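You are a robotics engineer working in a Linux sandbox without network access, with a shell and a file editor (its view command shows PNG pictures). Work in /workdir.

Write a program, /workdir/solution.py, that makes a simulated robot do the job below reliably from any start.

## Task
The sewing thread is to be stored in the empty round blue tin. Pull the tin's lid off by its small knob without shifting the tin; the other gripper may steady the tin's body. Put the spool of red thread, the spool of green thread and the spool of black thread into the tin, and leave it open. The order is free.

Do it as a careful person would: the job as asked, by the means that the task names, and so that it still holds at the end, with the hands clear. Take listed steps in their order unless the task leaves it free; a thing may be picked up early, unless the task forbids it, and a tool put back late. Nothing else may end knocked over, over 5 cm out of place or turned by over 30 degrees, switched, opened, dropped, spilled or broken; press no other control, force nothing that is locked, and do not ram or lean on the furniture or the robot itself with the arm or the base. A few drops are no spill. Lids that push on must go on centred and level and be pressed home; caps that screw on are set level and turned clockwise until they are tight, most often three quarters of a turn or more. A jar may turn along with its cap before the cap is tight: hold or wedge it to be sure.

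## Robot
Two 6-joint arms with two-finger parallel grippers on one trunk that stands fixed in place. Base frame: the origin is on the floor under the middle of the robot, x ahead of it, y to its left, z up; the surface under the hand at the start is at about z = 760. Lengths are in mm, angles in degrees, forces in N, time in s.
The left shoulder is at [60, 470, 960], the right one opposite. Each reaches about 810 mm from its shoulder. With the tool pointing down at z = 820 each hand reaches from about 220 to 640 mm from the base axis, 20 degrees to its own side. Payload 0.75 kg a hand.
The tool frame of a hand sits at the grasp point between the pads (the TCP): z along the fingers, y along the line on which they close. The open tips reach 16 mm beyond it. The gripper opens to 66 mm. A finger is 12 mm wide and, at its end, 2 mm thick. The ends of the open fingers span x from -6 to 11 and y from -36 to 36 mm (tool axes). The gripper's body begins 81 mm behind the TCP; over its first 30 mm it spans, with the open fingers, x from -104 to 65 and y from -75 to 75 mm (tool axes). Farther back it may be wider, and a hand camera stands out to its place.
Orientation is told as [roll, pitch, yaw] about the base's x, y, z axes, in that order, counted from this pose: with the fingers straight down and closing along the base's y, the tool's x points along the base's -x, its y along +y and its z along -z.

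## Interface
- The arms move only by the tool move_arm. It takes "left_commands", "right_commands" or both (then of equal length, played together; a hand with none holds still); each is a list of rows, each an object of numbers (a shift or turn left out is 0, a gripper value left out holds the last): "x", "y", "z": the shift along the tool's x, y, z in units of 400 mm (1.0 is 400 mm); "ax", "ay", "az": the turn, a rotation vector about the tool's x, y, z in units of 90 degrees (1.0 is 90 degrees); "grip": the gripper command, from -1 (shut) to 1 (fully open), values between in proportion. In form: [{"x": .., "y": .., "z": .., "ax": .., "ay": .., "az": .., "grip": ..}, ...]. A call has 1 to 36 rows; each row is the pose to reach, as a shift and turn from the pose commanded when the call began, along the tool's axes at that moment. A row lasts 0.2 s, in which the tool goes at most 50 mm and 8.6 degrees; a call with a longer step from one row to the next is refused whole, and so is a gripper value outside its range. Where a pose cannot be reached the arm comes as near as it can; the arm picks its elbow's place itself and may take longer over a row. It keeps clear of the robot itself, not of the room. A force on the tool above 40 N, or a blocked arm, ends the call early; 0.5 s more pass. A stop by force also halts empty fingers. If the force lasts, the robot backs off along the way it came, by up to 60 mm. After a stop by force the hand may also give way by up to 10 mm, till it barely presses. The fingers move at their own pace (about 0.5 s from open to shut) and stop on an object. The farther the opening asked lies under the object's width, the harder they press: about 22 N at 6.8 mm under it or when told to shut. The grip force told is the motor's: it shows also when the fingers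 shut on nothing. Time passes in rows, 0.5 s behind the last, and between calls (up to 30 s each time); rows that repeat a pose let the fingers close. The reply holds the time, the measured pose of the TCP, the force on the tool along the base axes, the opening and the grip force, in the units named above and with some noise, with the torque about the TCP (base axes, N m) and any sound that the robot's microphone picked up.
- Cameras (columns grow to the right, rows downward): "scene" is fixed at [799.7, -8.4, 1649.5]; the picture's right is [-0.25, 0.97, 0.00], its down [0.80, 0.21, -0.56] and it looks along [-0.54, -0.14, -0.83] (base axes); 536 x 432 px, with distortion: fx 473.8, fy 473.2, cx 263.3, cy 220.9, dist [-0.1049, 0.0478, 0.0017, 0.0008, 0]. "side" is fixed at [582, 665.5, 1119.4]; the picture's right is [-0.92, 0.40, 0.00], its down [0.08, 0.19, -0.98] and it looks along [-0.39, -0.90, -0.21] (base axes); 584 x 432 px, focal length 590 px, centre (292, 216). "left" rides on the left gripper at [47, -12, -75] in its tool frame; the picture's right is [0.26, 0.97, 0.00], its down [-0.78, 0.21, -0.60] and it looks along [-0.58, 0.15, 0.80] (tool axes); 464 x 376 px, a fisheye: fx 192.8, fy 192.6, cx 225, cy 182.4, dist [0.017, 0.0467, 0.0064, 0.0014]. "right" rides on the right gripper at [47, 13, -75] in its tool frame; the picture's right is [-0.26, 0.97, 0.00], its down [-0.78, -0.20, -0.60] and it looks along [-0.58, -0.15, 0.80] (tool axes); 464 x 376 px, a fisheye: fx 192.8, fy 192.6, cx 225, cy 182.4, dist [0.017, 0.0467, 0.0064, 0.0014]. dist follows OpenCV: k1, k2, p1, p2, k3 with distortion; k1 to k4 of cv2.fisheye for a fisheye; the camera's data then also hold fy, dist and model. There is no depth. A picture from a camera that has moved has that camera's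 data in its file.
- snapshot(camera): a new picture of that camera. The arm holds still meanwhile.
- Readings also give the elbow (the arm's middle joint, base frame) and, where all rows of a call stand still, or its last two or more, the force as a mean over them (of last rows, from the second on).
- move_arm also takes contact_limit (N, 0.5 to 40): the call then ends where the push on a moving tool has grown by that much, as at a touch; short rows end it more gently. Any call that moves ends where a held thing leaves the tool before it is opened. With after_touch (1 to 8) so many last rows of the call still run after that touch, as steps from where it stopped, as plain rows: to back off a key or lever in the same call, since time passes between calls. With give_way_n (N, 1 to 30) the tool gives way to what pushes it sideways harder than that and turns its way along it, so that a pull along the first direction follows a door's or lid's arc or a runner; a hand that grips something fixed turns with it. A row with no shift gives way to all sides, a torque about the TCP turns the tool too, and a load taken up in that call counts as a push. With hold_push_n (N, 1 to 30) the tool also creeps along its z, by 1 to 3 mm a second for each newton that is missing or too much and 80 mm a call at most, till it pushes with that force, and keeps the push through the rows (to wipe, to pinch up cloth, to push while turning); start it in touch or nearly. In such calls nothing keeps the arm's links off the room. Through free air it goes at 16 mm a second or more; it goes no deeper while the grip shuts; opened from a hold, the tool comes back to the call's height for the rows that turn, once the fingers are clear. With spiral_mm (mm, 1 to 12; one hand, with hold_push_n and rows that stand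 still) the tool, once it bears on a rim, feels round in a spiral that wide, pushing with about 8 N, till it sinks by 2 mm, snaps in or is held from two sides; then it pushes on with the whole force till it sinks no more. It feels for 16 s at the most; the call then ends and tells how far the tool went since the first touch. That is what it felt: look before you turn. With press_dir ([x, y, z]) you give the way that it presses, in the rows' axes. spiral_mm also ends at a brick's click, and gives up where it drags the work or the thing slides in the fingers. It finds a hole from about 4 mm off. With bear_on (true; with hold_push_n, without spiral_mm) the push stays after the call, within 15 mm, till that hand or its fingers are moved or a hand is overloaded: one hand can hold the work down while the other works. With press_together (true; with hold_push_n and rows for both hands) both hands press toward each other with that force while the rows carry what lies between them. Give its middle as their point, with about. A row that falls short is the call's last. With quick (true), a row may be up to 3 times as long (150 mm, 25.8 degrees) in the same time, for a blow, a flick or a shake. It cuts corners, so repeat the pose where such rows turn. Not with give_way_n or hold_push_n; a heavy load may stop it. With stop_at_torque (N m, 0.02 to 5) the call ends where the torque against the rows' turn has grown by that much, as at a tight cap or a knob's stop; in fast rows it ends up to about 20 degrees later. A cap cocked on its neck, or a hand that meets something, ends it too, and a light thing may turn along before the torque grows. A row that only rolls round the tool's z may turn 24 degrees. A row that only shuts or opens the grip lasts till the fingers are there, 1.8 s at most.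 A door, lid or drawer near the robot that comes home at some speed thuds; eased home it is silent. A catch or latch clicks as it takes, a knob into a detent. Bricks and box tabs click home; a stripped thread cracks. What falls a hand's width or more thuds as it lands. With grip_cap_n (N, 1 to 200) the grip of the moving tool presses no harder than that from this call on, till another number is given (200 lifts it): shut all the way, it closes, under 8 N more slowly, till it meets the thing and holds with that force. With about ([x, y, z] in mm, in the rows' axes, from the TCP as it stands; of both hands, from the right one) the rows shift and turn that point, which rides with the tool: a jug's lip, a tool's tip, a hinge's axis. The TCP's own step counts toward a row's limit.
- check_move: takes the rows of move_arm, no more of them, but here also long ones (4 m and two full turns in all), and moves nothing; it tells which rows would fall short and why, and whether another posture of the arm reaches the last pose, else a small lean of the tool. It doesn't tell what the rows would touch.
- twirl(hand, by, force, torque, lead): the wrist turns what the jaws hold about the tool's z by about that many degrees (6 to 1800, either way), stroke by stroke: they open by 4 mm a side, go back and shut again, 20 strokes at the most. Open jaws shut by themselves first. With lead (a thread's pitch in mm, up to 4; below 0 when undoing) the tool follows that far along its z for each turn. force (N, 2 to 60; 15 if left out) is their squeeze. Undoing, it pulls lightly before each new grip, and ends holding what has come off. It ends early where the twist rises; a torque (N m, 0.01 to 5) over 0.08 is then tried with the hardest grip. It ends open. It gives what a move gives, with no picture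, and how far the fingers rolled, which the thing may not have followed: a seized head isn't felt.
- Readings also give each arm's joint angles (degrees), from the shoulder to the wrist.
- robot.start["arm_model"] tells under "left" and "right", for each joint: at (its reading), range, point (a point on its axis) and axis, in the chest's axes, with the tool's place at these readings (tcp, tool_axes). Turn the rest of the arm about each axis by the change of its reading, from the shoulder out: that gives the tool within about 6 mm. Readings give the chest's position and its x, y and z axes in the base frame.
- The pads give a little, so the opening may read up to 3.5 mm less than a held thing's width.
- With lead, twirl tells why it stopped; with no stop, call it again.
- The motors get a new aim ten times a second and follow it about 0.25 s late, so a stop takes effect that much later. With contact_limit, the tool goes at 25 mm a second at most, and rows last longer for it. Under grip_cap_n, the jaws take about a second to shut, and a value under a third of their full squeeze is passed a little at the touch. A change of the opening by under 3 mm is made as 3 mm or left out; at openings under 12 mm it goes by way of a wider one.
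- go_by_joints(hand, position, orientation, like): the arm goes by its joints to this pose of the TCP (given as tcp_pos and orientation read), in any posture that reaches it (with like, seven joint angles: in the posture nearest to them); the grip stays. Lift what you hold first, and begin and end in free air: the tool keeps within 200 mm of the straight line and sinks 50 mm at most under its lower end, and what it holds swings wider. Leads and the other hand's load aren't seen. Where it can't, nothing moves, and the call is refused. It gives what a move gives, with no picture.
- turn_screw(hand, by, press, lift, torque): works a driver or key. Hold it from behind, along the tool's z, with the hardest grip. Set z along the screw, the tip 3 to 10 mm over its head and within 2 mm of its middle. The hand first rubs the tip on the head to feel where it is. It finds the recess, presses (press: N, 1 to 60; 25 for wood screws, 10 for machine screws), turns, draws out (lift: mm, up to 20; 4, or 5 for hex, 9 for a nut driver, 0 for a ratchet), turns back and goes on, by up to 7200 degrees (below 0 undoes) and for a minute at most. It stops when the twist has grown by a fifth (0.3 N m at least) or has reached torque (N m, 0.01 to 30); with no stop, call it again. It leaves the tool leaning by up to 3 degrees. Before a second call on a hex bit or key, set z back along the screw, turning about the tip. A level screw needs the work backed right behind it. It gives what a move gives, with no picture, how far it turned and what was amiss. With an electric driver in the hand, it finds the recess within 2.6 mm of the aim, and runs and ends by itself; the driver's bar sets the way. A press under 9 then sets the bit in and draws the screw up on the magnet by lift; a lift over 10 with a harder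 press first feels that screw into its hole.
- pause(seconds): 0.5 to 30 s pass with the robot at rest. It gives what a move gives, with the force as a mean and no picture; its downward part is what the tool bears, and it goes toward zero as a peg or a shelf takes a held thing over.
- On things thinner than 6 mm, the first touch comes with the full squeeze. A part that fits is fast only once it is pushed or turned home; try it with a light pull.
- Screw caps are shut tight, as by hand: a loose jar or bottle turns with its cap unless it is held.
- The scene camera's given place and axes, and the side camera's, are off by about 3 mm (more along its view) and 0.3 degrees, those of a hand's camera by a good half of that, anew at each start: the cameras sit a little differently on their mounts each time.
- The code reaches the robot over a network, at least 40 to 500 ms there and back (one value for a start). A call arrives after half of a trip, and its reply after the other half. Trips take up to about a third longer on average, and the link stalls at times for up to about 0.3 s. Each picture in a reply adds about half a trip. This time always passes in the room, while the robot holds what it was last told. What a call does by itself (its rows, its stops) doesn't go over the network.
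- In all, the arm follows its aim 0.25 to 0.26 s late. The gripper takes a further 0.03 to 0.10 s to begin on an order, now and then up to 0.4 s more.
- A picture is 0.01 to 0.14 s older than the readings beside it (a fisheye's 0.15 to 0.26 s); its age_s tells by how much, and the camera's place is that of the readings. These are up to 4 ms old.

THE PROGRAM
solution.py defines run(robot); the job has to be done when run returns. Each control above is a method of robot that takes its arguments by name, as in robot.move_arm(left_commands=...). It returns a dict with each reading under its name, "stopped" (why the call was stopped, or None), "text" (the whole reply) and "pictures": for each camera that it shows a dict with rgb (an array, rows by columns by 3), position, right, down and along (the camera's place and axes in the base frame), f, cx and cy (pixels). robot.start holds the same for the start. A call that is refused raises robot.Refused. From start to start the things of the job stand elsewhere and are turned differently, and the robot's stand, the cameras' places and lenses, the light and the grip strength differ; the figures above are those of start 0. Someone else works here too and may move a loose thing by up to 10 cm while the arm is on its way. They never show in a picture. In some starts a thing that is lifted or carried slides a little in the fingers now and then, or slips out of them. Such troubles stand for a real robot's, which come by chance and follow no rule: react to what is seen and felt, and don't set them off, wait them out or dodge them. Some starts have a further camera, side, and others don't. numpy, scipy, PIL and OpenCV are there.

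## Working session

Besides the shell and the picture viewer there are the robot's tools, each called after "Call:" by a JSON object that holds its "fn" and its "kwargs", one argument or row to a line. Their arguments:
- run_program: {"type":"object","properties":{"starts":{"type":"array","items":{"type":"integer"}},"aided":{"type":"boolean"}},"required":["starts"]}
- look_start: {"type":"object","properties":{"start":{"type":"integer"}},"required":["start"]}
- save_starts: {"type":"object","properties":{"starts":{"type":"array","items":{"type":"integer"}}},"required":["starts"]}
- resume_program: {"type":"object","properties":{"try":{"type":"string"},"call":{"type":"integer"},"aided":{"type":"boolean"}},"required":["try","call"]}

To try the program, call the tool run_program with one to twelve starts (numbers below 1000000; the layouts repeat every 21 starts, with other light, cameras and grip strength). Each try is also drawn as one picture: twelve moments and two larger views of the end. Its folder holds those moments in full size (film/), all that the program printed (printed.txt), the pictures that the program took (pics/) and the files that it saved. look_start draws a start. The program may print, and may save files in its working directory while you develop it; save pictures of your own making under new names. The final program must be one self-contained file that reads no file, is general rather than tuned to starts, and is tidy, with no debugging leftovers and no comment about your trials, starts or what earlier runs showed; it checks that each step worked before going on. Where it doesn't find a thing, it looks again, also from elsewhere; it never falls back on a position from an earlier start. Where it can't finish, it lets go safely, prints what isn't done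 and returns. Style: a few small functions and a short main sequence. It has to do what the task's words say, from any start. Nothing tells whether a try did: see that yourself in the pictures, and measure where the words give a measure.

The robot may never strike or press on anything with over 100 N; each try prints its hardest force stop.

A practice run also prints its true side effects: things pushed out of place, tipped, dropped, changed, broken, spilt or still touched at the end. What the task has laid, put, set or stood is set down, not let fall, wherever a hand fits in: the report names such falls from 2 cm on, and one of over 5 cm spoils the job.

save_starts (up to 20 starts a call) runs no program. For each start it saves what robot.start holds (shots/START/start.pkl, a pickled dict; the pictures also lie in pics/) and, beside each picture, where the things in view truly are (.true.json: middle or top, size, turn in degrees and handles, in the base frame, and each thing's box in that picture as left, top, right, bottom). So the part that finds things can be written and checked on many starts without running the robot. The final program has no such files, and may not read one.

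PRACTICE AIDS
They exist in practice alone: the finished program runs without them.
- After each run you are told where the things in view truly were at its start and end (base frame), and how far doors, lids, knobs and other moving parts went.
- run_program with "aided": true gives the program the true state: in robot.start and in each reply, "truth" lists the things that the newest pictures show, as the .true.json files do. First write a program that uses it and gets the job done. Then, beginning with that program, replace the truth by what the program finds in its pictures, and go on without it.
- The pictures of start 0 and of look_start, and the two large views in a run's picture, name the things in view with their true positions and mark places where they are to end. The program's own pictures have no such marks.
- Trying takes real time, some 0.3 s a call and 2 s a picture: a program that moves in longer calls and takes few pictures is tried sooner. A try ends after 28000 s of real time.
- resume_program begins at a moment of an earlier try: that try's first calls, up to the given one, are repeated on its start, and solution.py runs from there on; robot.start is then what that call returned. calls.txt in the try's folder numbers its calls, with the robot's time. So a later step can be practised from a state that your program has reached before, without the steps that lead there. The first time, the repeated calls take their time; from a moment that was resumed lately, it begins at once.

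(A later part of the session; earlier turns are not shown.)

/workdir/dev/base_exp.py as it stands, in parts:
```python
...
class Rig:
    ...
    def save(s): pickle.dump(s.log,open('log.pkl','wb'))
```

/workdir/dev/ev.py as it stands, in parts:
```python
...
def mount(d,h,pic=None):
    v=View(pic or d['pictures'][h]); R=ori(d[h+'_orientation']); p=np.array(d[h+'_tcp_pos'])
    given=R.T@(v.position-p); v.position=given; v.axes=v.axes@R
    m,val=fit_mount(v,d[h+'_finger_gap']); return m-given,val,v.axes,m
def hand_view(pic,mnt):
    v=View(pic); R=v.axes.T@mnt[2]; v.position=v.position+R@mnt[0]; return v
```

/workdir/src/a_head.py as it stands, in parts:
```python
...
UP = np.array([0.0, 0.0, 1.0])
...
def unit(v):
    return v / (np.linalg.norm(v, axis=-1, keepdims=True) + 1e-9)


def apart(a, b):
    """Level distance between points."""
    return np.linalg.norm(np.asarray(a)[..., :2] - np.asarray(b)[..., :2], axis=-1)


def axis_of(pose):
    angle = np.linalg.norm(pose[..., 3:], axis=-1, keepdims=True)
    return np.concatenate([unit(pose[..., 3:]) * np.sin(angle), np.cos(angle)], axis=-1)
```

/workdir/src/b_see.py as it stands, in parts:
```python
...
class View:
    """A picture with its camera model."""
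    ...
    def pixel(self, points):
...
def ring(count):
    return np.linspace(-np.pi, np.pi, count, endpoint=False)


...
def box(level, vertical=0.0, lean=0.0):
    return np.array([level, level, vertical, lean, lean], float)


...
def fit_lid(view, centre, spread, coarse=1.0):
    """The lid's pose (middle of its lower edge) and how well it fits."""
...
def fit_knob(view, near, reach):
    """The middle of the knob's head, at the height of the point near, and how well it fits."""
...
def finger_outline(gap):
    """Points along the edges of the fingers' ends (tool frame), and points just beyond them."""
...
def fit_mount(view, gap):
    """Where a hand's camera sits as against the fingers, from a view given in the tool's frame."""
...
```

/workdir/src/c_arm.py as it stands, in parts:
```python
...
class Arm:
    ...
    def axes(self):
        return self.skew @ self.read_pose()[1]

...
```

```bash
cd /workdir && cat src/c_arm.py && echo ------------- && cat dev/logwrap.py && echo ------------- && cat dev/ev.py && echo ------------ && cat dev/plan0.py && echo ------- && tail -n 90 solution.py
```

```text
# ---------------------------------------------------------------- moving

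def tool_axes(heading, lean):
    """The tool's axes with the fingers leaning from straight down toward heading, closing level."""
    return Rotation.from_euler("ZY", [heading, -lean], degrees=True).as_matrix() @ TOOL_DOWN


class Arm:
    """One arm. Its poses are the readings put right by what its camera has seen (skew and rise)."""

    def __init__(self, robot, name):
        self.robot, self.name, self.side = robot, name, 1 if name == "left" else -1
        self.reading, self.skew, self.rise = robot.start, np.eye(3), 0.0
        joints = np.array(robot.start["arm_model"][name]["point"])
        self.shoulder = joints[1] + robot.start["chest position"]
        self.tool_length = np.linalg.norm(joints[5] - robot.start["arm_model"][name]["tcp"])
        self.reach = np.linalg.norm(joints[3] - joints[1]) + np.linalg.norm(joints[5] - joints[3]) - 11
        self.aim = position, axes = self.read_pose()
        view = View(robot.start["pictures"][name])
        self.camera_axes = view.axes @ axes
        self.camera_given = self.camera = (view.position - position) @ axes

    def read_pose(self):
        turn = Rotation.from_euler("xyz", self.reading[self.name + "_orientation"], degrees=True)
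        return np.array(self.reading[self.name + "_tcp_pos"]), turn.as_matrix() @ TOOL_DOWN

    @property
    def position(self):
        return self.read_pose()[0] + self.rise * UP

    @property
    def axes(self):
        return self.skew @ self.read_pose()[1]

    @property
    def gap(self):
        return self.reading[self.name + "_finger_gap"]

    def heading_to(self, point):
        return np.degrees(np.arctan2(point[1] - self.shoulder[1], point[0] - self.shoulder[0]))

    def wrist_offset(self, position, axes):
        return position - self.rise * UP - self.tool_length * (self.skew.T @ axes)[:, 2] - self.shoulder

    def reaches(self, position, axes, spare=0.0):
        return np.linalg.norm(self.wrist_offset(position, axes), axis=-1) <= self.reach - spare

    def send(self, position, axes, step=40.0, gap=None, hold=0):
        """Command a straight move to a pose in the readings' terms."""
        start, start_axes = self.aim
        shift = (position - start) @ start_axes
        turn = Rotation.from_matrix(start_axes.T @ axes).as_rotvec(degrees=True)
        count = int(min(np.ceil(max(np.linalg.norm(shift) / step, np.linalg.norm(turn) / 7, 1)), 36 - hold))
        grip = {} if gap is None else {"grip": 2 * gap / OPEN - 1}
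        rows = [dict(zip(("x", "y", "z", "ax", "ay", "az"), (np.r_[shift / 400, turn / 90] * min(k / count, 1)).tolist()), **grip)
                for k in range(1, count + hold + 1)]
        self.reading = self.robot.move_arm(**{self.name + "_commands": rows})
        self.aim = self.read_pose() if self.reading["stopped"] else (position, axes)
        if self.reading["stopped"]:
            raise Trouble(f"the {self.name} arm was stopped")

    def nudge(self, shift, step=40.0):
        self.send(self.aim[0] + shift, self.aim[1], step)

    def grip(self, gap):
        self.send(*self.aim, gap=gap, hold=1)

    def go(self, position, axes=None, step=40.0, gap=None, within=5.0):
        """Move the TCP there, or as near as the arm reaches, and make up for its lag."""
        axes = self.skew @ self.aim[1] if axes is None else axes
        wrist = self.wrist_offset(position, axes)
        beyond = np.hypot(*wrist[:2]) - np.sqrt((self.reach + 3) ** 2 - wrist[2] ** 2)
        target = position - self.rise * UP - max(beyond, 0) * unit(wrist * [1, 1, 0])
        self.send(target, self.skew.T @ axes, step, gap)
        for _ in range(4):
            miss = target - self.read_pose()[0]
            if np.linalg.norm(miss) < within:
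                break
            self.nudge(miss, step)

    def look(self):
        view = View(self.robot.snapshot(camera=self.name)["pictures"][self.name])
        axes = view.axes.T @ self.camera_axes
        position = view.position - axes @ self.camera_given + self.rise * UP
        view.position, view.axes = position + self.skew @ axes @ self.camera, view.axes @ self.skew.T
        return view

    def find_camera(self):
        """Place the hand's camera by the open fingers that it sees."""
        view = self.look()
        view.position, view.axes = self.camera_given, self.camera_axes
        camera, fit = fit_mount(view, self.gap)
        if fit > 0.2:
            self.camera = camera
        return fit > 0.2


-------------


_run = run
def run(robot):
    import pickle, time, traceback
    log = [('start', {}, robot.start)]
    class Spy:
        def __getattr__(self, name):
            item = getattr(robot, name)
            if not callable(item) or isinstance(item, type): return item
            def call(**kw):
                rep = item(**kw); log.append((name, kw, rep)); return rep
            return call
    globals()['LOG'] = log
    try: _run(Spy())
    finally:
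        for _, _, r in log: r.pop('arm_model', None) if r is not robot.start else None
        pickle.dump(log, open('log.pkl', 'wb'))
-------------
import sys,pickle,json,glob,time
import numpy as np, cv2
from PIL import Image
S={}
exec(open('/workdir/src/a_head.py').read()+open('/workdir/src/b_see.py').read(),S)
globals().update({k:v for k,v in S.items() if not k.startswith('__')})
np.set_printoptions(precision=1,suppress=True,linewidth=200)
def ori(rpy): return Rotation.from_euler('xyz',rpy,degrees=True).as_matrix()@TOOL_DOWN
def start(s):
    d=pickle.load(open(f'/workdir/shots/{s}/start.pkl','rb')); th={}
    for f in glob.glob(f'/workdir/shots/{s}/pics/*.true.json'):
        for t in json.load(open(f))['things']: th[(t['name'],tuple(t['centre']))]=t
    return d,list(th.values())
def mount(d,h,pic=None):
    v=View(pic or d['pictures'][h]); R=ori(d[h+'_orientation']); p=np.array(d[h+'_tcp_pos'])
    given=R.T@(v.position-p); v.position=given; v.axes=v.axes@R
    m,val=fit_mount(v,d[h+'_finger_gap']); return m-given,val,v.axes,m
def hand_view(pic,mnt):
    v=View(pic); R=v.axes.T@mnt[2]; v.position=v.position+R@mnt[0]; return v
------------
from ev import *
def tool(h,l):
    h,l=np.broadcast_arrays(h,l); return Rotation.from_euler('ZY',np.c_[h.ravel(),-l.ravel()],degrees=True).as_matrix()@TOOL_DOWN
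def hand_points(gap,side):
    s=np.arange(0,73,6.); w=np.minimum(5.2+.31*s+4*(s>54),30); yo=gap/2+np.minimum(2+.42*s,27); yi=gap/2+.09*s
    f=[np.c_[a*w,b*y,TIP-s] for a in(-1,0,1) for b in(-1,1) for y in(yo,yi)]
    rail=[[x,y,-75] for x in(-20,20) for y in np.linspace(-77,77,9)]
    cam=[[x,side*12.5+y,z] for x,z in((42,-84),(55,-76),(60,-81),(64,-87),(-110,-100),(-122,-125)) for y in(-14,0,14)]
    return np.vstack(f+[rail,cam])
def gapto(a,b): return np.where((a>0)&(b>0),np.hypot(a,b),np.maximum(a,b))
SH={1:np.array([60,-470,960.]),-1:np.array([60,470,960.])}
REACH=float(sys.argv[1]); ZP=float(sys.argv[2]); GAP=float(sys.argv[3])
def place_opts(side,lean,tin,placed):
    g=np.arange(-66,67,6.); xy=np.stack(np.meshgrid(g,g),-1).reshape(-1,2); xy=xy[np.hypot(*xy.T)<66]+tin[:2]
    rad=np.degrees(np.arctan2(*(tin-SH[side])[1::-1])); out=[]
    for dh in range(-60,61,15):
        R=tool(rad+dh,lean)[0]; p=np.c_[xy,np.full(len(xy),ZP+3.5)]-R[:,2]*TIP
        ok=np.linalg.norm(p-200*R[:,2]-SH[side],axis=1)<REACH
        if not ok.any(): continue
        P=p[ok][:,None]+hand_points(GAP,side)@R.T
        c=gapto(96.5-apart(P,tin),P[...,2]-845).min(1)
        for q in placed: c=np.minimum(c,np.minimum(gapto(apart(P,q)-14,P[...,2]-806.5).min(1),apart(xy[ok],q)-28))
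        out.append(np.c_[c,xy[ok],np.full(len(c),dh)])
    return np.vstack(out) if out else np.zeros((0,4))
def pick_best(side,lean,sp,tin,others):
    rad=np.degrees(np.arctan2(*(sp-SH[side])[1::-1])); best=(-99,0)
    for dh in range(-90,91,10):
        R=tool(rad+dh,lean)[0]; p=np.r_[sp[:2],ZP]-R[:,2]*TIP
        if np.linalg.norm(p-200*R[:,2]-SH[side])>REACH-5: continue
        P=p+hand_points(56,side)@R.T
        c=gapto(apart(P,tin)-98,P[:,2]-845).min()
        for q in others: c=min(c,gapto(apart(P,q)-14,P[:,2]-803).min())
        best=max(best,(min(c,20)-abs(dh)*.01,dh))
    return best
for s in range(21):
    d,th=start(s); tin=np.array([t for t in th if t['name']=='trimmings tin'][0]['centre']); sps=[np.array(t['centre']) for t in th if t['name']=='thread spool']
    placed=[]; o=''
    while sps:
        best=None
        for i,sp in enumerate(sps):
          for side in(1,-1):
            for lean in range(0,36,3):
                pk=pick_best(side,lean,sp,tin,sps[:i]+sps[i+1:])
                if pk[0]<0: continue
                O=place_opts(side,lean,tin,placed)
                if not len(O): continue
                sc=np.minimum(np.minimum(O[:,0],pk[0]),14)-.03*lean-.005*abs(O[:,3])+.05*apart(O[:,1:3],tin); k=sc.argmax()
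                key=(sc[k],i,side,lean,pk,O[k])
                if best is None or key[0]>best[0]: best=key
        _,i,side,lean,pk,O=best; sps.pop(i); placed.append(O[1:3])
        o+=f" | {'R' if side>0 else 'L'} lean {lean} pick {pk[0]:.0f}@{pk[1]} place {O[0]:.0f} {(O[1:3]-tin[:2]).astype(int)}@{O[3]:.0f}"
    print(s,tin[:2].astype(int),o,flush=True)
-------

    def send(self, position, axes, step=40.0, gap=None, hold=0):
        """Command a straight move to a pose in the readings' terms."""
        start, start_axes = self.aim
        shift = (position - start) @ start_axes
        turn = Rotation.from_matrix(start_axes.T @ axes).as_rotvec(degrees=True)
        count = int(min(np.ceil(max(np.linalg.norm(shift) / step, np.linalg.norm(turn) / 7, 1)), 36 - hold))
        grip = {} if gap is None else {"grip": 2 * gap / OPEN - 1}
        rows = [dict(zip(("x", "y", "z", "ax", "ay", "az"), (np.r_[shift / 400, turn / 90] * min(k / count, 1)).tolist()), **grip)
                for k in range(1, count + hold + 1)]
        self.reading = self.robot.move_arm(**{self.name + "_commands": rows})
        self.aim = self.read_pose() if self.reading["stopped"] else (position, axes)
        if self.reading["stopped"]:
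            raise Trouble(f"the {self.name} arm was stopped")

    def nudge(self, shift, step=40.0):
        self.send(self.aim[0] + shift, self.aim[1], step)

    def grip(self, gap):
        self.send(*self.aim, gap=gap, hold=1)

    def go(self, position, axes=None, step=40.0, gap=None, within=5.0):
        """Move the TCP there, or as near as the arm reaches, and make up for its lag."""
        axes = self.skew @ self.aim[1] if axes is None else axes
        wrist = self.wrist_offset(position, axes)
        beyond = np.hypot(*wrist[:2]) - np.sqrt((self.reach + 3) ** 2 - wrist[2] ** 2)
        target = position - self.rise * UP - max(beyond, 0) * unit(wrist * [1, 1, 0])
        self.send(target, self.skew.T @ axes, step, gap)
        for _ in range(4):
            miss = target - self.read_pose()[0]
            if np.linalg.norm(miss) < within:
                break
            self.nudge(miss, step)

    def look(self):
        view = View(self.robot.snapshot(camera=self.name)["pictures"][self.name])
        axes = view.axes.T @ self.camera_axes
        position = view.position - axes @ self.camera_given + self.rise * UP
        view.position, view.axes = position + self.skew @ axes @ self.camera, view.axes @ self.skew.T
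        return view

    def find_camera(self):
        """Place the hand's camera by the open fingers that it sees."""
        view = self.look()
        view.position, view.axes = self.camera_given, self.camera_axes
        camera, fit = fit_mount(view, self.gap)
        if fit > 0.2:
            self.camera = camera
        return fit > 0.2


def run(robot):
    T=robot.start['truth']; tin=np.array([t for t in T if t['name']=='trimmings tin'][0]['centre']); sps=[np.array(t['centre']) for t in T if t['name']=='thread spool']
    arms=[Arm(robot,n) for n in('left','right')]
    for a in arms:
        a.go(np.array([tin[0]-40,a.side*440,1000]),tool_axes(0,0),within=30); a.look()
    robot.snapshot(camera='scene')
    def least(a,p,h):
        return next((l for l in range(0,45,3) if a.reaches(p,tool_axes(h,l),5)),45)
    for a in arms:
        h=a.heading_to(tin)
        for z,dl,dh in((930,0,0),(890,0,0),(900,10,35)):
            p=np.r_[tin[:2],z]; l=min(least(a,p,h+dh)+dl,36); a.go(p,tool_axes(h+dh,l),within=6); a.look()
        a.go(np.r_[tin[:2],930])
        for sp in sps:
            if (sp[1]>tin[1])!=(a.side>0): continue
            h=a.heading_to(sp); l=max(least(a,np.r_[sp[:2],900],h),20 if a.side>0 else 0)
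            a.go(np.r_[sp[:2],910],tool_axes(h,l),within=8); a.look()
            a.go(np.r_[sp[:2],870],within=8); a.look()
            if apart(sp,tin)>170: a.go(np.r_[sp[:2],835],within=8); a.look()
            a.go(np.r_[sp[:2],920],within=15)
        a.go(np.array([tin[0]-40,a.side*440,1000]),tool_axes(0,0),within=30)


_run = run
def run(robot):
    import pickle, time, traceback
    log = [('start', {}, robot.start)]
    class Spy:
        def __getattr__(self, name):
            item = getattr(robot, name)
            if not callable(item) or isinstance(item, type): return item
            def call(**kw):
                rep = item(**kw); log.append((name, kw, rep)); return rep
            return call
    globals()['LOG'] = log
    try: _run(Spy())
    finally:
        for _, _, r in log: r.pop('arm_model', None) if r is not robot.start else None
        pickle.dump(log, open('log.pkl', 'wb'))
```

```bash
cd /workdir/dev && cat > an6.py <<'E'
from ev import *
def load(run):
    return pickle.load(open(f'/workdir/runs/{run}/log.pkl','rb'))
def shots(log):
    last=log[0][2]
    for i,(n,kw,r) in enumerate(log):
        if n=='move_arm': last=r
        if n=='snapshot': yield i,kw['camera'],r,last
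if __name__=='__main__':
    log=load('006_start1')
    print(len(log))
    for i,c,r,last in shots(log):
        print(i,c,last.get(c+'_tcp_pos'),last.get(c+'_orientation'),[(t['name'],t['centre']) for t in r.get('truth',[]) if 'tin' in t['name'] or 'spool' in t['name']][:6])
    print(log[0][2]['truth'])
E
python3 an6.py; ls ../runs/006_start1 ../runs/006_start1/pics | head -60
```

```text
56
2 left [455.6, 437.6, 998.7] [-0.7, 0.6, -0.1] [('trimmings tin', [500.0, 50.0, 802.0]), ('thread spool', [370.0, 168.0, 781.0]), ('thread spool', [361.0, -177.0, 781.0]), ('thread spool', [478.0, -167.0, 781.0])]
4 right [455.3, -437.1, 1000.8] [0.6, 0.5, 0.2] [('trimmings tin', [500.0, 50.0, 802.0]), ('thread spool', [370.0, 168.0, 781.0]), ('thread spool', [361.0, -177.0, 781.0]), ('thread spool', [478.0, -167.0, 781.0])]
5 scene None None [('trimmings tin', [500.0, 50.0, 802.0]), ('thread spool', [370.0, 168.0, 781.0]), ('thread spool', [361.0, -177.0, 781.0]), ('thread spool', [478.0, -167.0, 781.0])]
7 left [498.1, 52.1, 931.2] [-0.3, -14.9, -43.2] [('trimmings tin', [500.0, 50.0, 802.0]), ('thread spool', [370.0, 168.0, 781.0]), ('thread spool', [361.0, -177.0, 781.0]), ('thread spool', [478.0, -167.0, 781.0])]
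9 left [499.8, 49.7, 891.5] [-0.3, -11.9, -43.7] [('trimmings tin', [500.0, 50.0, 802.0]), ('thread spool', [370.0, 168.0, 781.0]), ('thread spool', [361.0, -177.0, 781.0]), ('thread spool', [478.0, -167.0, 781.0])]
13 left [500.1, 49.5, 905.7] [1.3, -23.2, -9.0] [('trimmings tin', [501.0, 49.0, 802.0]), ('thread spool', [370.0, 168.0, 781.0]), ('thread spool', [361.0, -177.0, 781.0]), ('thread spool', [478.0, -167.0, 781.0])]
18 left [368.7, 170.2, 907.4] [-0.2, -18.6, -44.2] [('trimmings tin', [501.0, 49.0, 802.0]), ('thread spool', [370.0, 168.0, 781.0]), ('thread spool', [361.0, -177.0, 781.0]), ('thread spool', [478.0, -167.0, 781.0])]
21 left [369.6, 167.2, 869.1] [-0.3, -20.7, -43.9] [('trimmings tin', [501.0, 49.0, 802.0]), ('thread spool', [370.0, 168.0, 781.0]), ('thread spool', [361.0, -177.0, 781.0]), ('thread spool', [478.0, -167.0, 781.0])]
24 left [369.6, 167.1, 834.6] [-0.3, -20.6, -44.1] [('trimmings tin', [501.0, 49.0, 802.0]), ('thread spool', [370.0, 168.0, 781.0]), ('thread spool', [361.0, -177.0, 781.0]), ('thread spool', [478.0, -167.0, 781.0])]
28 right [499.1, 46.6, 930.5] [0.2, -32.6, 49.3] [('trimmings tin', [501.0, 49.0, 802.0]), ('thread spool', [370.0, 168.0, 781.0]), ('thread spool', [361.0, -177.0, 781.0]), ('thread spool', [478.0, -167.0, 781.0])]
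31 right [500.5, 49.3, 888.8] [0.2, -33.1, 49.5] [('trimmings tin', [501.0, 49.0, 802.0]), ('thread spool', [370.0, 168.0, 781.0]), ('thread spool', [361.0, -177.0, 781.0]), ('thread spool', [478.0, -167.0, 781.0])]
33 right [499.9, 50.6, 901.9] [0.0, -35.8, 84.5] [('trimmings tin', [501.0, 49.0, 802.0]), ('thread spool', [370.0, 168.0, 781.0]), ('thread spool', [361.0, -177.0, 781.0]), ('thread spool', [478.0, -167.0, 781.0])]
38 right [360.6, -178.1, 910.4] [0.2, 0.6, 44.3] [('trimmings tin', [501.0, 49.0, 802.0]), ('thread spool', [370.0, 168.0, 781.0]), ('thread spool', [361.0, -177.0, 781.0]), ('thread spool', [478.0, -167.0, 781.0])]
40 right [363.3, -175.8, 877.5] [0.2, -0.8, 44.3] [('trimmings tin', [501.0, 49.0, 802.0]), ('thread spool', [370.0, 168.0, 781.0]), ('thread spool', [361.0, -177.0, 781.0]), ('thread spool', [478.0, -167.0, 781.0])]
43 right [361.5, -177.2, 834.1] [0.2, -0.9, 44.3] [('trimmings tin', [501.0, 49.0, 802.0]), ('thread spool', [370.0, 168.0, 781.0]), ('thread spool', [402.0, -225.0, 781.0]), ('thread spool', [478.0, -167.0, 781.0])]
46 right [475.7, -166.8, 913.1] [0.2, -0.1, 36.2] [('trimmings tin', [501.0, 49.0, 802.0]), ('thread spool', [370.0, 168.0, 781.0]), ('thread spool', [402.0, -225.0, 781.0]), ('thread spool', [478.0, -167.0, 781.0])]
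49 right [477.6, -167.0, 866.5] [0.2, -0.2, 36.1] [('trimmings tin', [501.0, 49.0, 802.0]), ('thread spool', [370.0, 168.0, 781.0]), ('thread spool', [402.0, -225.0, 781.0]), ('thread spool', [478.0, -167.0, 781.0])]
52 right [478.7, -166.2, 834.6] [0.2, -0.4, 36.0] [('trimmings tin', [501.0, 49.0, 802.0]), ('thread spool', [370.0, 168.0, 781.0]), ('thread spool', [402.0, -225.0, 781.0]), ('thread spool', [478.0, -167.0, 781.0])]
[{'name': 'trimmings tin', 'centre': [500.0, 50.0, 802.0], 'size': [196.0, 196.0, 85.0], 'yaw': 90.0, 'tilt': 0, 'foot_top_z': [760.0, 845.0]}, {'name': 'thread spool', 'centre': [370.0, 168.0, 781.0], 'size': [28.0, 28.0, 43.0], 'yaw': -135.0, 'tilt': 0, 'foot_top_z': [760.0, 803.0]}, {'name': 'thread spool', 'centre': [361.0, -177.0, 781.0], 'size': [28.0, 28.0, 43.0], 'yaw': -26.0, 'tilt': 0, 'foot_top_z': [760.0, 803.0]}, {'name': 'thread spool', 'centre': [478.0, -167.0, 781.0], 'size': [28.0, 28.0, 43.0], 'yaw': 137.0, 'tilt': 0, 'foot_top_z': [760.0, 803.0]}, {'name': 'lid', 'centre': [500.0, 50.0, 848.0], 'size': [202.0, 202.0, 34.0], 'yaw': 90.0, 'tilt': 0, 'foot_top_z': [831.0, 865.0], 'handles': [[500.0, 50.0, 860.0]]}]
../runs/006_start1:
calls.txt
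film
film.png
log.pkl
pics
printed.txt
solution.py

../runs/006_start1/pics:
000_left.json
000_left.png
000_right.json
000_right.png
000_scene.json
000_scene.png
000_side.json
000_side.png
002_left.json
002_left.png
005_right.json
005_right.png
006_scene.json
006_scene.png
008_left.json
008_left.png
010_left.json
010_left.png
015_left.json
015_left.png
021_left.json
021_left.png
024_left.json
024_left.png
027_left.json
027_left.png
033_right.json
033_right.png
036_right.json
036_right.png
038_right.json
038_right.png
044_right.json
044_right.png
047_right.json
047_right.png
050_right.json
050_right.png
053_right.json
053_right.png
057_right.json
057_right.png
060_right.json
060_right.png
```

```bash
cd /workdir/dev && cat > an7.py <<'E'
from an6 import *
def fit_hand(v,lid):
    # two-stage lid fit + knob
    p,val=fit_lid(v,np.r_[lid,0,0],box(45,20))
    p,val=fit_lid(v,p,box(20,15,0.15),coarse=0.3)
    return p,val
for s in (1,4,8,14,16,18):
    log=load(f'006_start{s}'); print('== start',s)
    mnt={}
    for i,c,r,last in shots(log):
        if c=='scene': continue
        pic=r['pictures'][c]
        d=dict(last); 
        if c not in mnt:
            v0=View(log[0][2]['pictures'][c]); R0=ori(log[0][2][c+'_orientation']); g=R0.T@(v0.position-np.array(log[0][2][c+'_tcp_pos']))
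            v=View(pic); v.position=g; v.axes=v0.axes@R0
            m,val=fit_mount(v,last[c+'_finger_gap']); mnt[c]=(m-g,val,v0.axes@R0,m); print(c,'mount',m-g,round(val,2)); continue
        tin=np.array([t for t in r['truth'] if t['name']=='trimmings tin'][0]['centre']); tcp=np.array(last[c+'_tcp_pos'])
        if apart(tin,tcp)>30: continue
        v=hand_view(pic,mnt[c]); t0=time.time()
        p,val=fit_hand(v,np.r_[tin[:2],831])
        ax=axis_of(p); k,kv=fit_knob(v,p[:3]+30*ax,6)
        R=ori(last[c+'_orientation'])
        # true tcp relative to lid
        rot=Rotation.align_vectors([UP],[ax])[0]
        ttcp=rot.apply(tcp-p[:3])+np.r_[tin[:2],831]
        rv=rot.as_rotvec(degrees=True)
        print(i,c,tcp,np.array(last[c+'_orientation']),'val %.2f'%val,'tilt base',rv[:2],'tool',R.T@rv,'tcp err',ttcp-tcp,'knob',k-p[:3]-30*ax,'%.2f'%kv,'%.1fs'%(time.time()-t0))
E
python3 an7.py; sed -n 1,25p ../runs/006_start1/calls.txt | cut -c1-200
```

```text
== start 1
left mount [-1.5  1.1 -0.7] 0.64
right mount [ 0.3  2.3 -1.1] 0.55
7 left [498.1  52.1 931.2] [ -0.3 -14.9 -43.2] val 0.19 tilt base [ 5.6 -1.2] tool [-4.8  3.   1.3] tcp err [-1.9  4.3 -4.2] knob [-0.3 -0.1 -0. ] 0.15 0.6s
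9 left [499.8  49.7 891.5] [ -0.3 -11.9 -43.7] val 0.16 tilt base [ 5.  -1.9] tool [-4.8  2.1  1. ] tcp err [-1.8  3.8 -2.7] knob [-1.5  0.9  0. ] 0.13 0.4s
13 left [500.1  49.5 905.7] [  1.3 -23.2  -9. ] val 0.17 tilt base [ 6.8 -1.6] tool [-6.4 -0.6  2.7] tcp err [-1.6 -1.6 -4.6] knob [-1.8 -1.3  0. ] 0.14 0.4s
28 right [499.1  46.6 930.5] [  0.2 -32.6  49.3] val 0.16 tilt base [-2.1 -5.2] tool [ 4.5 -1.8 -2.9] tcp err [-9.1  6.7  1.7] knob [ 1.1 -0.6 -0. ] 0.10 0.4s
31 right [500.5  49.3 888.8] [  0.2 -33.1  49.5] val 0.10 tilt base [-1.6 -6.1] tool [ 4.8 -2.7 -3.1] tcp err [-10.7   9.9   1.4] knob [-0.8 -0.1  0. ] 0.13 0.4s
33 right [499.9  50.6 901.9] [  0.  -35.8  84.5] val 0.08 tilt base [-2.  -6.5] tool [ 5.4  1.4 -3.9] tcp err [-6.7  8.5 -4.9] knob [0.6 2.2 0. ] 0.13 0.4s
== start 4
left mount [ 2.2  3.7 -7.4] 0.28
right mount [-4.7 -0.8  3.1] 0.6
8 left [ 451.  -100.8  930.4] [ -0.4 -36.4 -55.4] val 0.13 tilt base [ 4.1 -1.3] tool [-2.7  2.7  2. ] tcp err [  3.   -4.3 -14.5] knob [1.2 0.1 0. ] 0.10 0.3s
10 left [449.  -99.2 893.1] [ -0.4 -36.  -55.4] val 0.09 tilt base [ 3.9 -2.3] tool [-3.3  1.9  2.4] tcp err [ -1.4  -4.8 -13.1] knob [-4.9  4.7 -0. ] 0.11 0.3s
12 left [445.5 -91.5 904.7] [ -0.8 -35.9 -20.5] val 0.11 tilt base [ 3.9 -2.1] tool [-3.6 -0.5  2.6] tcp err [ 4.6 -3.3 -8.3] knob [-1.9 -0.4  0. ] 0.10 0.4s
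29 right [450.4 -98.  928.5] [-0.2  0.  43.4] val 0.21 tilt base [-2.4  0.6] tool [ 1.3  2.1 -0. ] tcp err [-0.8 -5.9 -0.1] knob [-0.7 -0.2  0. ] 0.15 0.4s
32 right [ 450.4 -100.2  888. ] [-0.2 -0.4 43.3] val 0.18 tilt base [-1.3 -0. ] tool [ 1.   0.9 -0. ] tcp err [-2.3 -8.4 -1.4] knob [-2.1 -1.4 -0. ] 0.15 0.4s
35 right [ 448.3 -101.5  894.6] [ 1.3 -7.8 78.5] val 0.15 tilt base [-2.1  0.9] tool [-0.5  2.2  0.1] tcp err [ 0.7 -7.6 -2.7] knob [ 0.1 -1.   0. ] 0.12 0.4s
== start 8
left mount [-6.  -0.5  0.4] 0.67
right mount [-6.5 -1.3 -0.4] 0.52
7 left [549.7   1.7 932.5] [ -0.4 -32.8 -43.1] val 0.17 tilt base [-0.1  0.8] tool [ 0.5  0.5 -0.3] tcp err [-3.9 10.8  2. ] knob [-2.8 -0.9 -0. ] 0.13 0.4s
9 left [550.6   0.4 893.2] [ -0.2 -29.9 -43.8] val 0.13 tilt base [-1.1  1.1] tool [ 1.3  0.  -0.8] tcp err [-1.5  5.5 -1.1] knob [-0.3 -0.8 -0. ] 0.12 0.4s
11 left [551.2   0.4 902.3] [ -0.4 -35.8  -8.6] val 0.14 tilt base [-0.8  1.9] tool [ 0.9  1.7 -0.7] tcp err [-2.3  4.1 -5.4] knob [-2.1 -0.8 -0. ] 0.13 0.4s
30 right [549.2  -1.8 931.9] [  0.6 -32.9  43.1] val 0.14 tilt base [-0.9 -0.6] tool [ 0.9  0.1 -0.6] tcp err [ 0.3 -6.4  0.8] knob [ 2.3  0.1 -0. ] 0.08 0.4s
32 right [549.4  -0.5 892.9] [  0.4 -29.9  43.5] val 0.10 tilt base [-0.8 -2.3] tool [ 1.9 -1.1 -1.1] tcp err [-4.2 -2.   0.8] knob [-1.5 -0.3  0. ] 0.09 0.3s
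34 right [548.4   1.6 902.3] [  0.1 -36.   78.6] val 0.09 tilt base [ 0.7 -3.4] tool [ 2.6 -1.4 -1.9] tcp err [-0.5 -5.5 -0.4] knob [-0.8 -2.3  0. ] 0.08 0.4s
== start 14
left mount [ 0.8  1.2 -5.2] 0.44
right mount [-6.5 -0.5 -0.1] 0.52
8 left [ 449.8 -100.   929.5] [  0.1 -36.  -55.5] val 0.15 tilt base [-0.3 -1. ] tool [-0.6 -0.8  0.4] tcp err [-1.5 -3.8 -6.8] knob [-1.3  0.7 -0. ] 0.13 0.3s
11 left [ 449.4 -100.6  889.4] [  0.  -36.8 -55.7] val 0.10 tilt base [-0.4 -1.4] tool [-0.8 -1.1  0.6] tcp err [-3.  -3.4 -6.2] knob [-5.7  3.8  0. ] 0.10 0.4s
14 left [446.5 -91.3 902.8] [ -0.4 -36.3 -20.5] val 0.12 tilt base [ 0.1 -0.2] tool [-0.2 -0.1  0.1] tcp err [ 0.6 -6.  -7.9] knob [-0.5 -0.7  0. ] 0.12 0.4s
30 right [ 450.9 -103.4  931.5] [-0.3  0.2 42.9] val 0.21 tilt base [6.8 3.3] tool [-7.2 -2.2 -0. ] tcp err [ -6.7 -12.8   6.7] knob [-1.1 -0.6  0. ] 0.17 0.4s
33 right [ 450.  -100.   887.7] [-0.3 -0.2 43.3] val 0.15 tilt base [6.4 2.7] tool [-6.5 -2.5  0. ] tcp err [-6.7 -3.9  4.9] knob [-2.6 -1.2  0. ] 0.16 0.4s
36 right [ 448.1 -101.4  894.6] [ 0.9 -7.9 78.5] val 0.15 tilt base [5.7 3.8] tool [-4.8 -4.8  0.6] tcp err [ 0.8 -4.5  2.6] knob [ 0.7  0.8 -0. ] 0.15 0.4s
== start 16
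left mount [-4.4  0.2 -1.6] 0.59
right mount [-0.5  0.4 -1.1] 0.68
7 left [451.3   2.5 931.4] [ -0.1 -15.  -49.9] val 0.13 tilt base [-0.6 -4.5] tool [-3.  -3.3  0.8] tcp err [-15.5  -5.4  -1.3] knob [-5.9 -0.9  0. ] 0.09 0.4s
9 left [451.    0.5 894.8] [  0.  -12.4 -50.2] val 0.13 tilt base [-1.6 -1.1] tool [ 0.1 -1.9 -0. ] tcp err [-3.3 -2.8 -1.6] knob [-0.8  0.7  0. ] 0.14 0.4s
12 left [450.6   2.5 896.4] [  1.6 -23.4 -15.7] val 0.12 tilt base [-2.8 -2.2] tool [ 1.9 -2.9 -0.9] tcp err [-7.9 -7.6 -1.2] knob [-2.5 -1.5  0. ] 0.13 0.4s
24 right [449.4  -1.4 933.1] [  0.1 -15.3  50.2] val 0.21 tilt base [-2.   0.4] tool [ 0.9  1.7 -0.3] tcp err [-1.1 -4.  -3.2] knob [-0.2  0.  -0. ] 0.15 0.4s
26 right [450.3  -1.9 894.8] [ -0.2 -12.2  50.2] val 0.18 tilt base [-1.4  0.5] tool [ 0.5  1.4 -0.1] tcp err [-1.  -5.6 -3.7] knob [-0.1 -0.8 -0. ] 0.12 0.3s
29 right [448.8  -0.4 894.6] [  1.6 -23.   84.9] val 0.14 tilt base [-0.7  0.1] tool [-0.   0.7  0. ] tcp err [-2.5 -7.2 -7. ] knob [-0.7 -2.7  0. ] 0.12 0.3s
== start 18
left mount [ 2.5  2.5 -8. ] 0.36
right mount [-5.  -1.1 -0.1] 0.57
8 left [ 450.2 -101.   931. ] [ -0.1 -36.2 -55.2] val 0.11 tilt base [-2.6  1.9] tool [ 2.5 -1.  -1.8] tcp err [-0.5 -7.2 -5.9] knob [-1.9  2.   0. ] 0.10 0.4s
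11 left [449.3 -99.9 889.6] [  0.  -36.7 -55.3] val 0.09 tilt base [-2.3  2.5] tool [ 2.7 -0.5 -2. ] tcp err [ 1.5 -8.  -5.7] knob [ 0.1  0.1 -0. ] 0.06 0.4s
14 left [446.2 -91.6 901.9] [ -0.2 -36.4 -20.4] val 0.10 tilt base [-3.1  0.5] tool [ 2.5 -0.6 -1.8] tcp err [ 2.5 -6.2 -8.1] knob [-3.9  0.2  0. ] 0.08 0.4s
31 right [ 452.9 -102.9  930.7] [-0.4 -0.1 43.1] val 0.18 tilt base [0.5 0.2] tool [-0.5 -0.2  0. ] tcp err [-3.9 -6.6  0.4] knob [-0.9 -1.   0. ] 0.13 0.4s
34 right [ 450.1 -100.2  889.8] [-0.5 -0.4 43.6] val 0.14 tilt base [ 0.8 -0. ] tool [-0.6 -0.6  0. ] tcp err [-3.  -5.2  0.1] knob [-1.5 -1.3  0. ] 0.15 0.4s
37 right [ 448.7 -101.3  895.6] [ 0.8 -8.1 78.6] val 0.14 tilt base [-0.3  0.1] tool [-0.1  0.3  0. ] tcp err [-1.4 -4.3 -5. ] knob [-1.3  0.1 -0. ] 0.12 0.4s
1 2.8 s move_arm
2 2.9 s snapshot
3 5.2 s move_arm
4 5.4 s snapshot
5 5.6 s snapshot
6 8.3 s move_arm
7 8.4 s snapshot
8 9.4 s move_arm
9 9.5 s snapshot
10 11.5 s move_arm
11 12.3 s move_arm
12 13.1 s move_arm
13 13.3 s snapshot
14 14.2 s move_arm
15 15.0 s move_arm
16 16.8 s move_arm
17 17.7 s move_arm
18 17.8 s snapshot
19 18.9 s move_arm
20 19.8 s move_arm
21 19.9 s snapshot
22 20.8 s move_arm
23 21.6 s move_arm
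24 21.7 s snapshot
25 23.1 s move_arm
```

```bash
cd /workdir/dev && cat > an8.py <<'E'
from an6 import *
ims=[]
for s,c in ((4,'left'),(14,'left'),(18,'left'),(4,'right'),(8,'right'),(1,'left')):
    log=load(f'006_start{s}')
    for i,cc,r,last in shots(log):
        if cc==c: break
    pic=r['pictures'][c]
    v0=View(log[0][2]['pictures'][c]); R0=ori(log[0][2][c+'_orientation']); g=R0.T@(v0.position-np.array(log[0][2][c+'_tcp_pos']))
    v=View(pic); v.position=g; v.axes=v0.axes@R0
    m,val=fit_mount(v,last[c+'_finger_gap']); v.position=m
    m0=mount(log[0][2],c); print(s,c,m-g,val,'start pic',m0[0],m0[1])
    im=cv2.resize(pic['rgb'],None,fx=1.4,fy=1.4,interpolation=cv2.INTER_CUBIC)
    for u in v.pixel(finger_outline(66)[0].reshape(-1,3)): cv2.circle(im,tuple(int(x) for x in (u+.5)*1.4),1,(255,0,0),-1)
    ims.append(im)
Image.fromarray(np.vstack([np.hstack(ims[:3]),np.hstack(ims[3:])])).save('t.png')
E
python3 an8.py
```

```text
4 left [ 2.2  3.7 -7.4] 0.27937397 start pic [-1.5  1.8  1. ] 0.45453227
14 left [ 0.8  1.2 -5.2] 0.44361863 start pic [-1.5  0.   0.3] 0.4857447
18 left [ 2.5  2.5 -8. ] 0.35819182 start pic [-2.4 -0.2  3.4] 0.44021264
4 right [-4.7 -0.8  3.1] 0.59842527 start pic [-4.6 -0.8  3.2] 0.62700367
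8 right [-6.5 -1.3 -0.4] 0.5218199 start pic [-6.5 -1.3 -0.6] 0.33798292
1 left [-1.5  1.1 -0.7] 0.64453506 start pic [-1.5  1.1 -0.8] 0.5539842
```

View /workdir/dev/t.png

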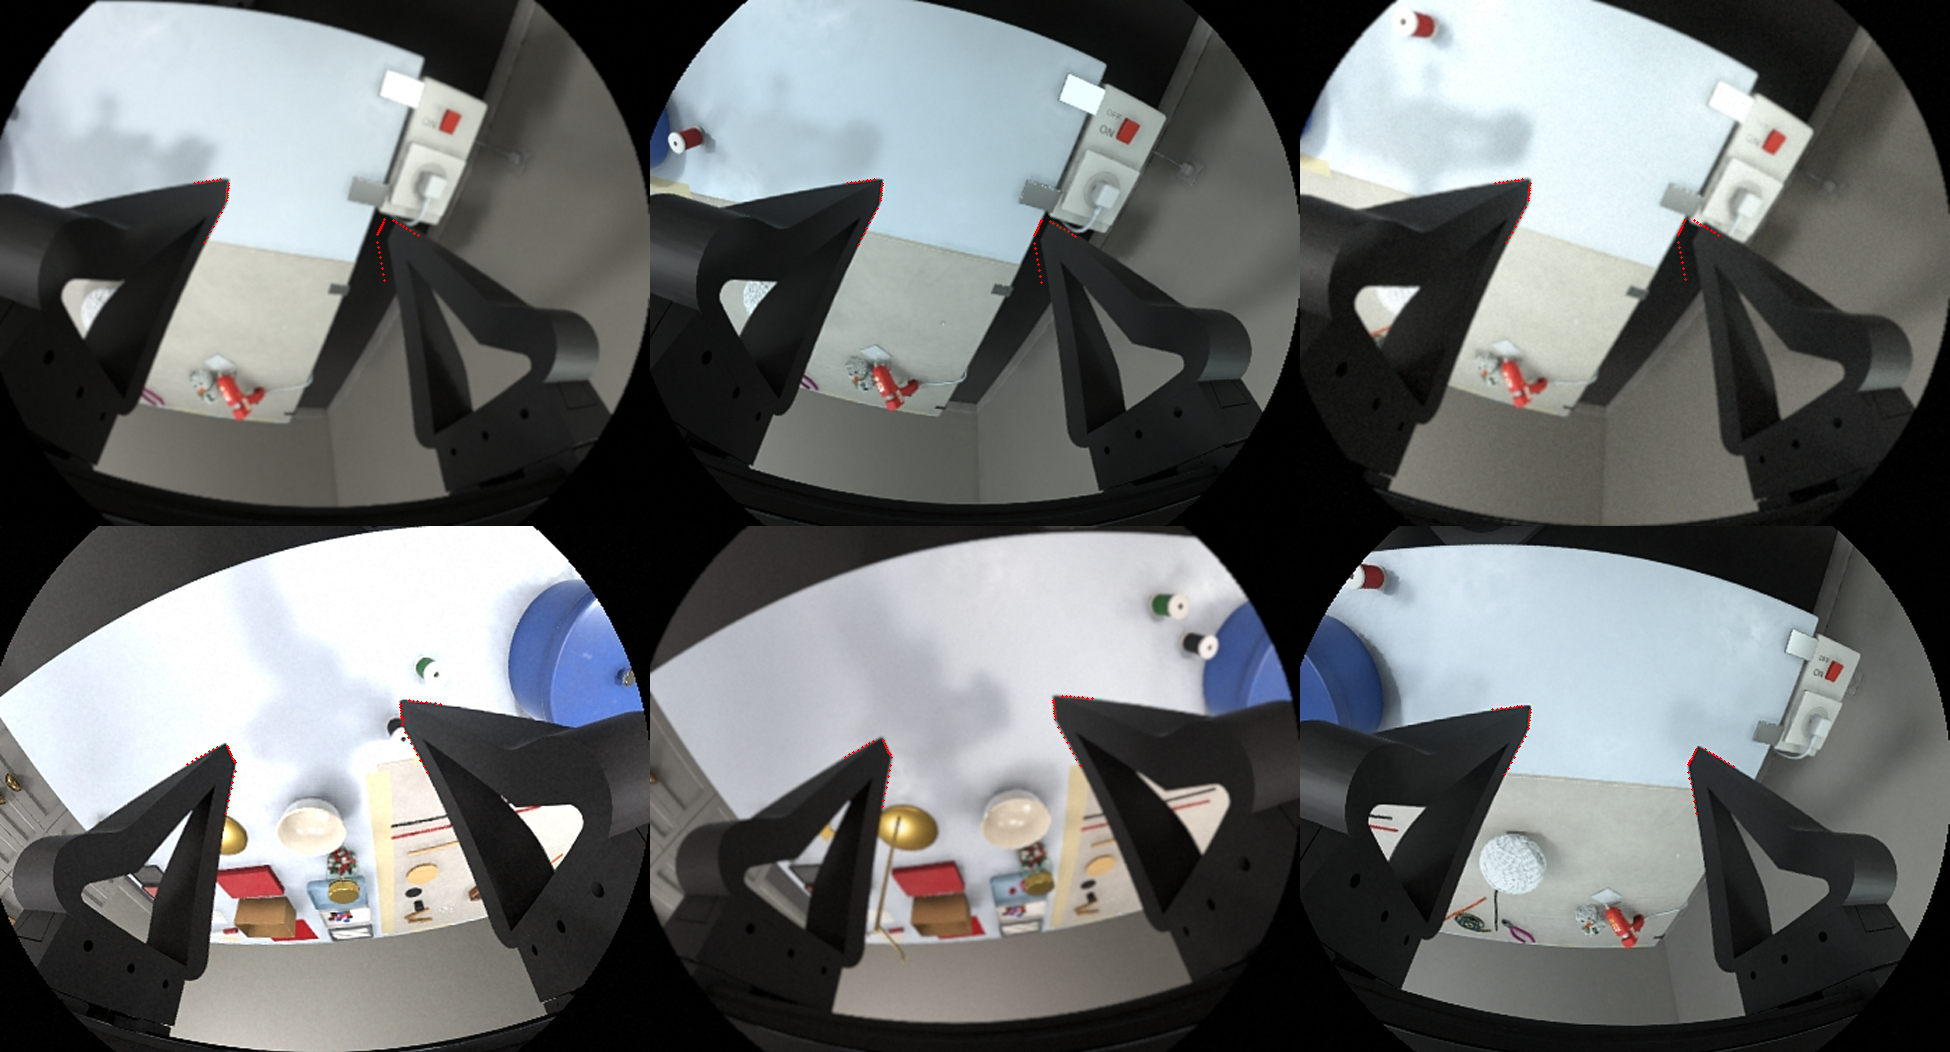

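```bash
cd /workdir/dev && cat >> an6.py <<'E'
def mounts(log):
    out={}
    for c in('left','right'):
        v0=View(log[0][2]['pictures'][c]); R0=ori(log[0][2][c+'_orientation']); g=R0.T@(v0.position-np.array(log[0][2][c+'_tcp_pos']))
        c_=[]
        for pic,gap in [(log[0][2]['pictures'][c],66)]+[(r['pictures'][c],last[c+'_finger_gap']) for i,cc,r,last in shots(log) if cc==c]:
            if gap<60: continue
            v=View(pic); v.position=g; v.axes=v0.axes@R0
            m,val=fit_mount(v,gap); c_.append((m-g,val,v0.axes@R0,m))
        out[c]=max(c_,key=lambda x:x[1])
    return out
def circle(p,r,h=0,n=60):
    ax=axis_of(p); a=unit(np.cross(ax,[0.3,1,0.01])); b=np.cross(ax,a); t=ring(n)
    return p[:3]+h*ax+r*(np.outer(np.cos(t),a)+np.outer(np.sin(t),b))
def draw(im,v,pts,k,col=(255,0,0)):
    for u in v.pixel(pts):
        if np.all(np.abs(u)<3000): cv2.circle(im,tuple(int(x) for x in (u+.5)*k),1,col,-1)
def big(pic,k,gamma=0.7):
    return cv2.resize((255*(pic['rgb']/255.)**gamma).astype(np.uint8),None,fx=k,fy=k,interpolation=cv2.INTER_CUBIC)
def sheet(ims,n,f='t.png'):
    while len(ims)%n: ims.append(ims[0]*0)
    Image.fromarray(np.vstack([np.hstack(ims[i:i+n]) for i in range(0,len(ims),n)])).save(f)
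E
cat > an9.py <<'E'
from an6 import *
ims=[]
for s,idx in ((8,(7,9,30,32)),(16,(7,9)),(14,(30,33)),(1,(9,))):
    log=load(f'006_start{s}'); M=mounts(log)
    for i,c,r,last in shots(log):
        if i not in idx: continue
        pic=r['pictures'][c]; v=hand_view(pic,M[c]); tin=np.array([t for t in r['truth'] if t['name']=='trimmings tin'][0]['centre'])
        p,val=fit_lid(v,np.r_[tin[:2],831,0,0],box(45,20)); p,val=fit_lid(v,p,box(20,15,0.15),coarse=0.3)
        k,kv=fit_knob(v,p[:3]+30*axis_of(p),6)
        im=big(pic,1.4); draw(im,v,circle(p,101),1.4); draw(im,v,circle(p,101,12),1.4,(255,255,0)); draw(im,v,circle(np.r_[k,0,0],10,0,16),1.4,(0,255,0)); ims.append(im)
sheet(ims,3)
E
python3 an9.py
```

```text
(no output)
```

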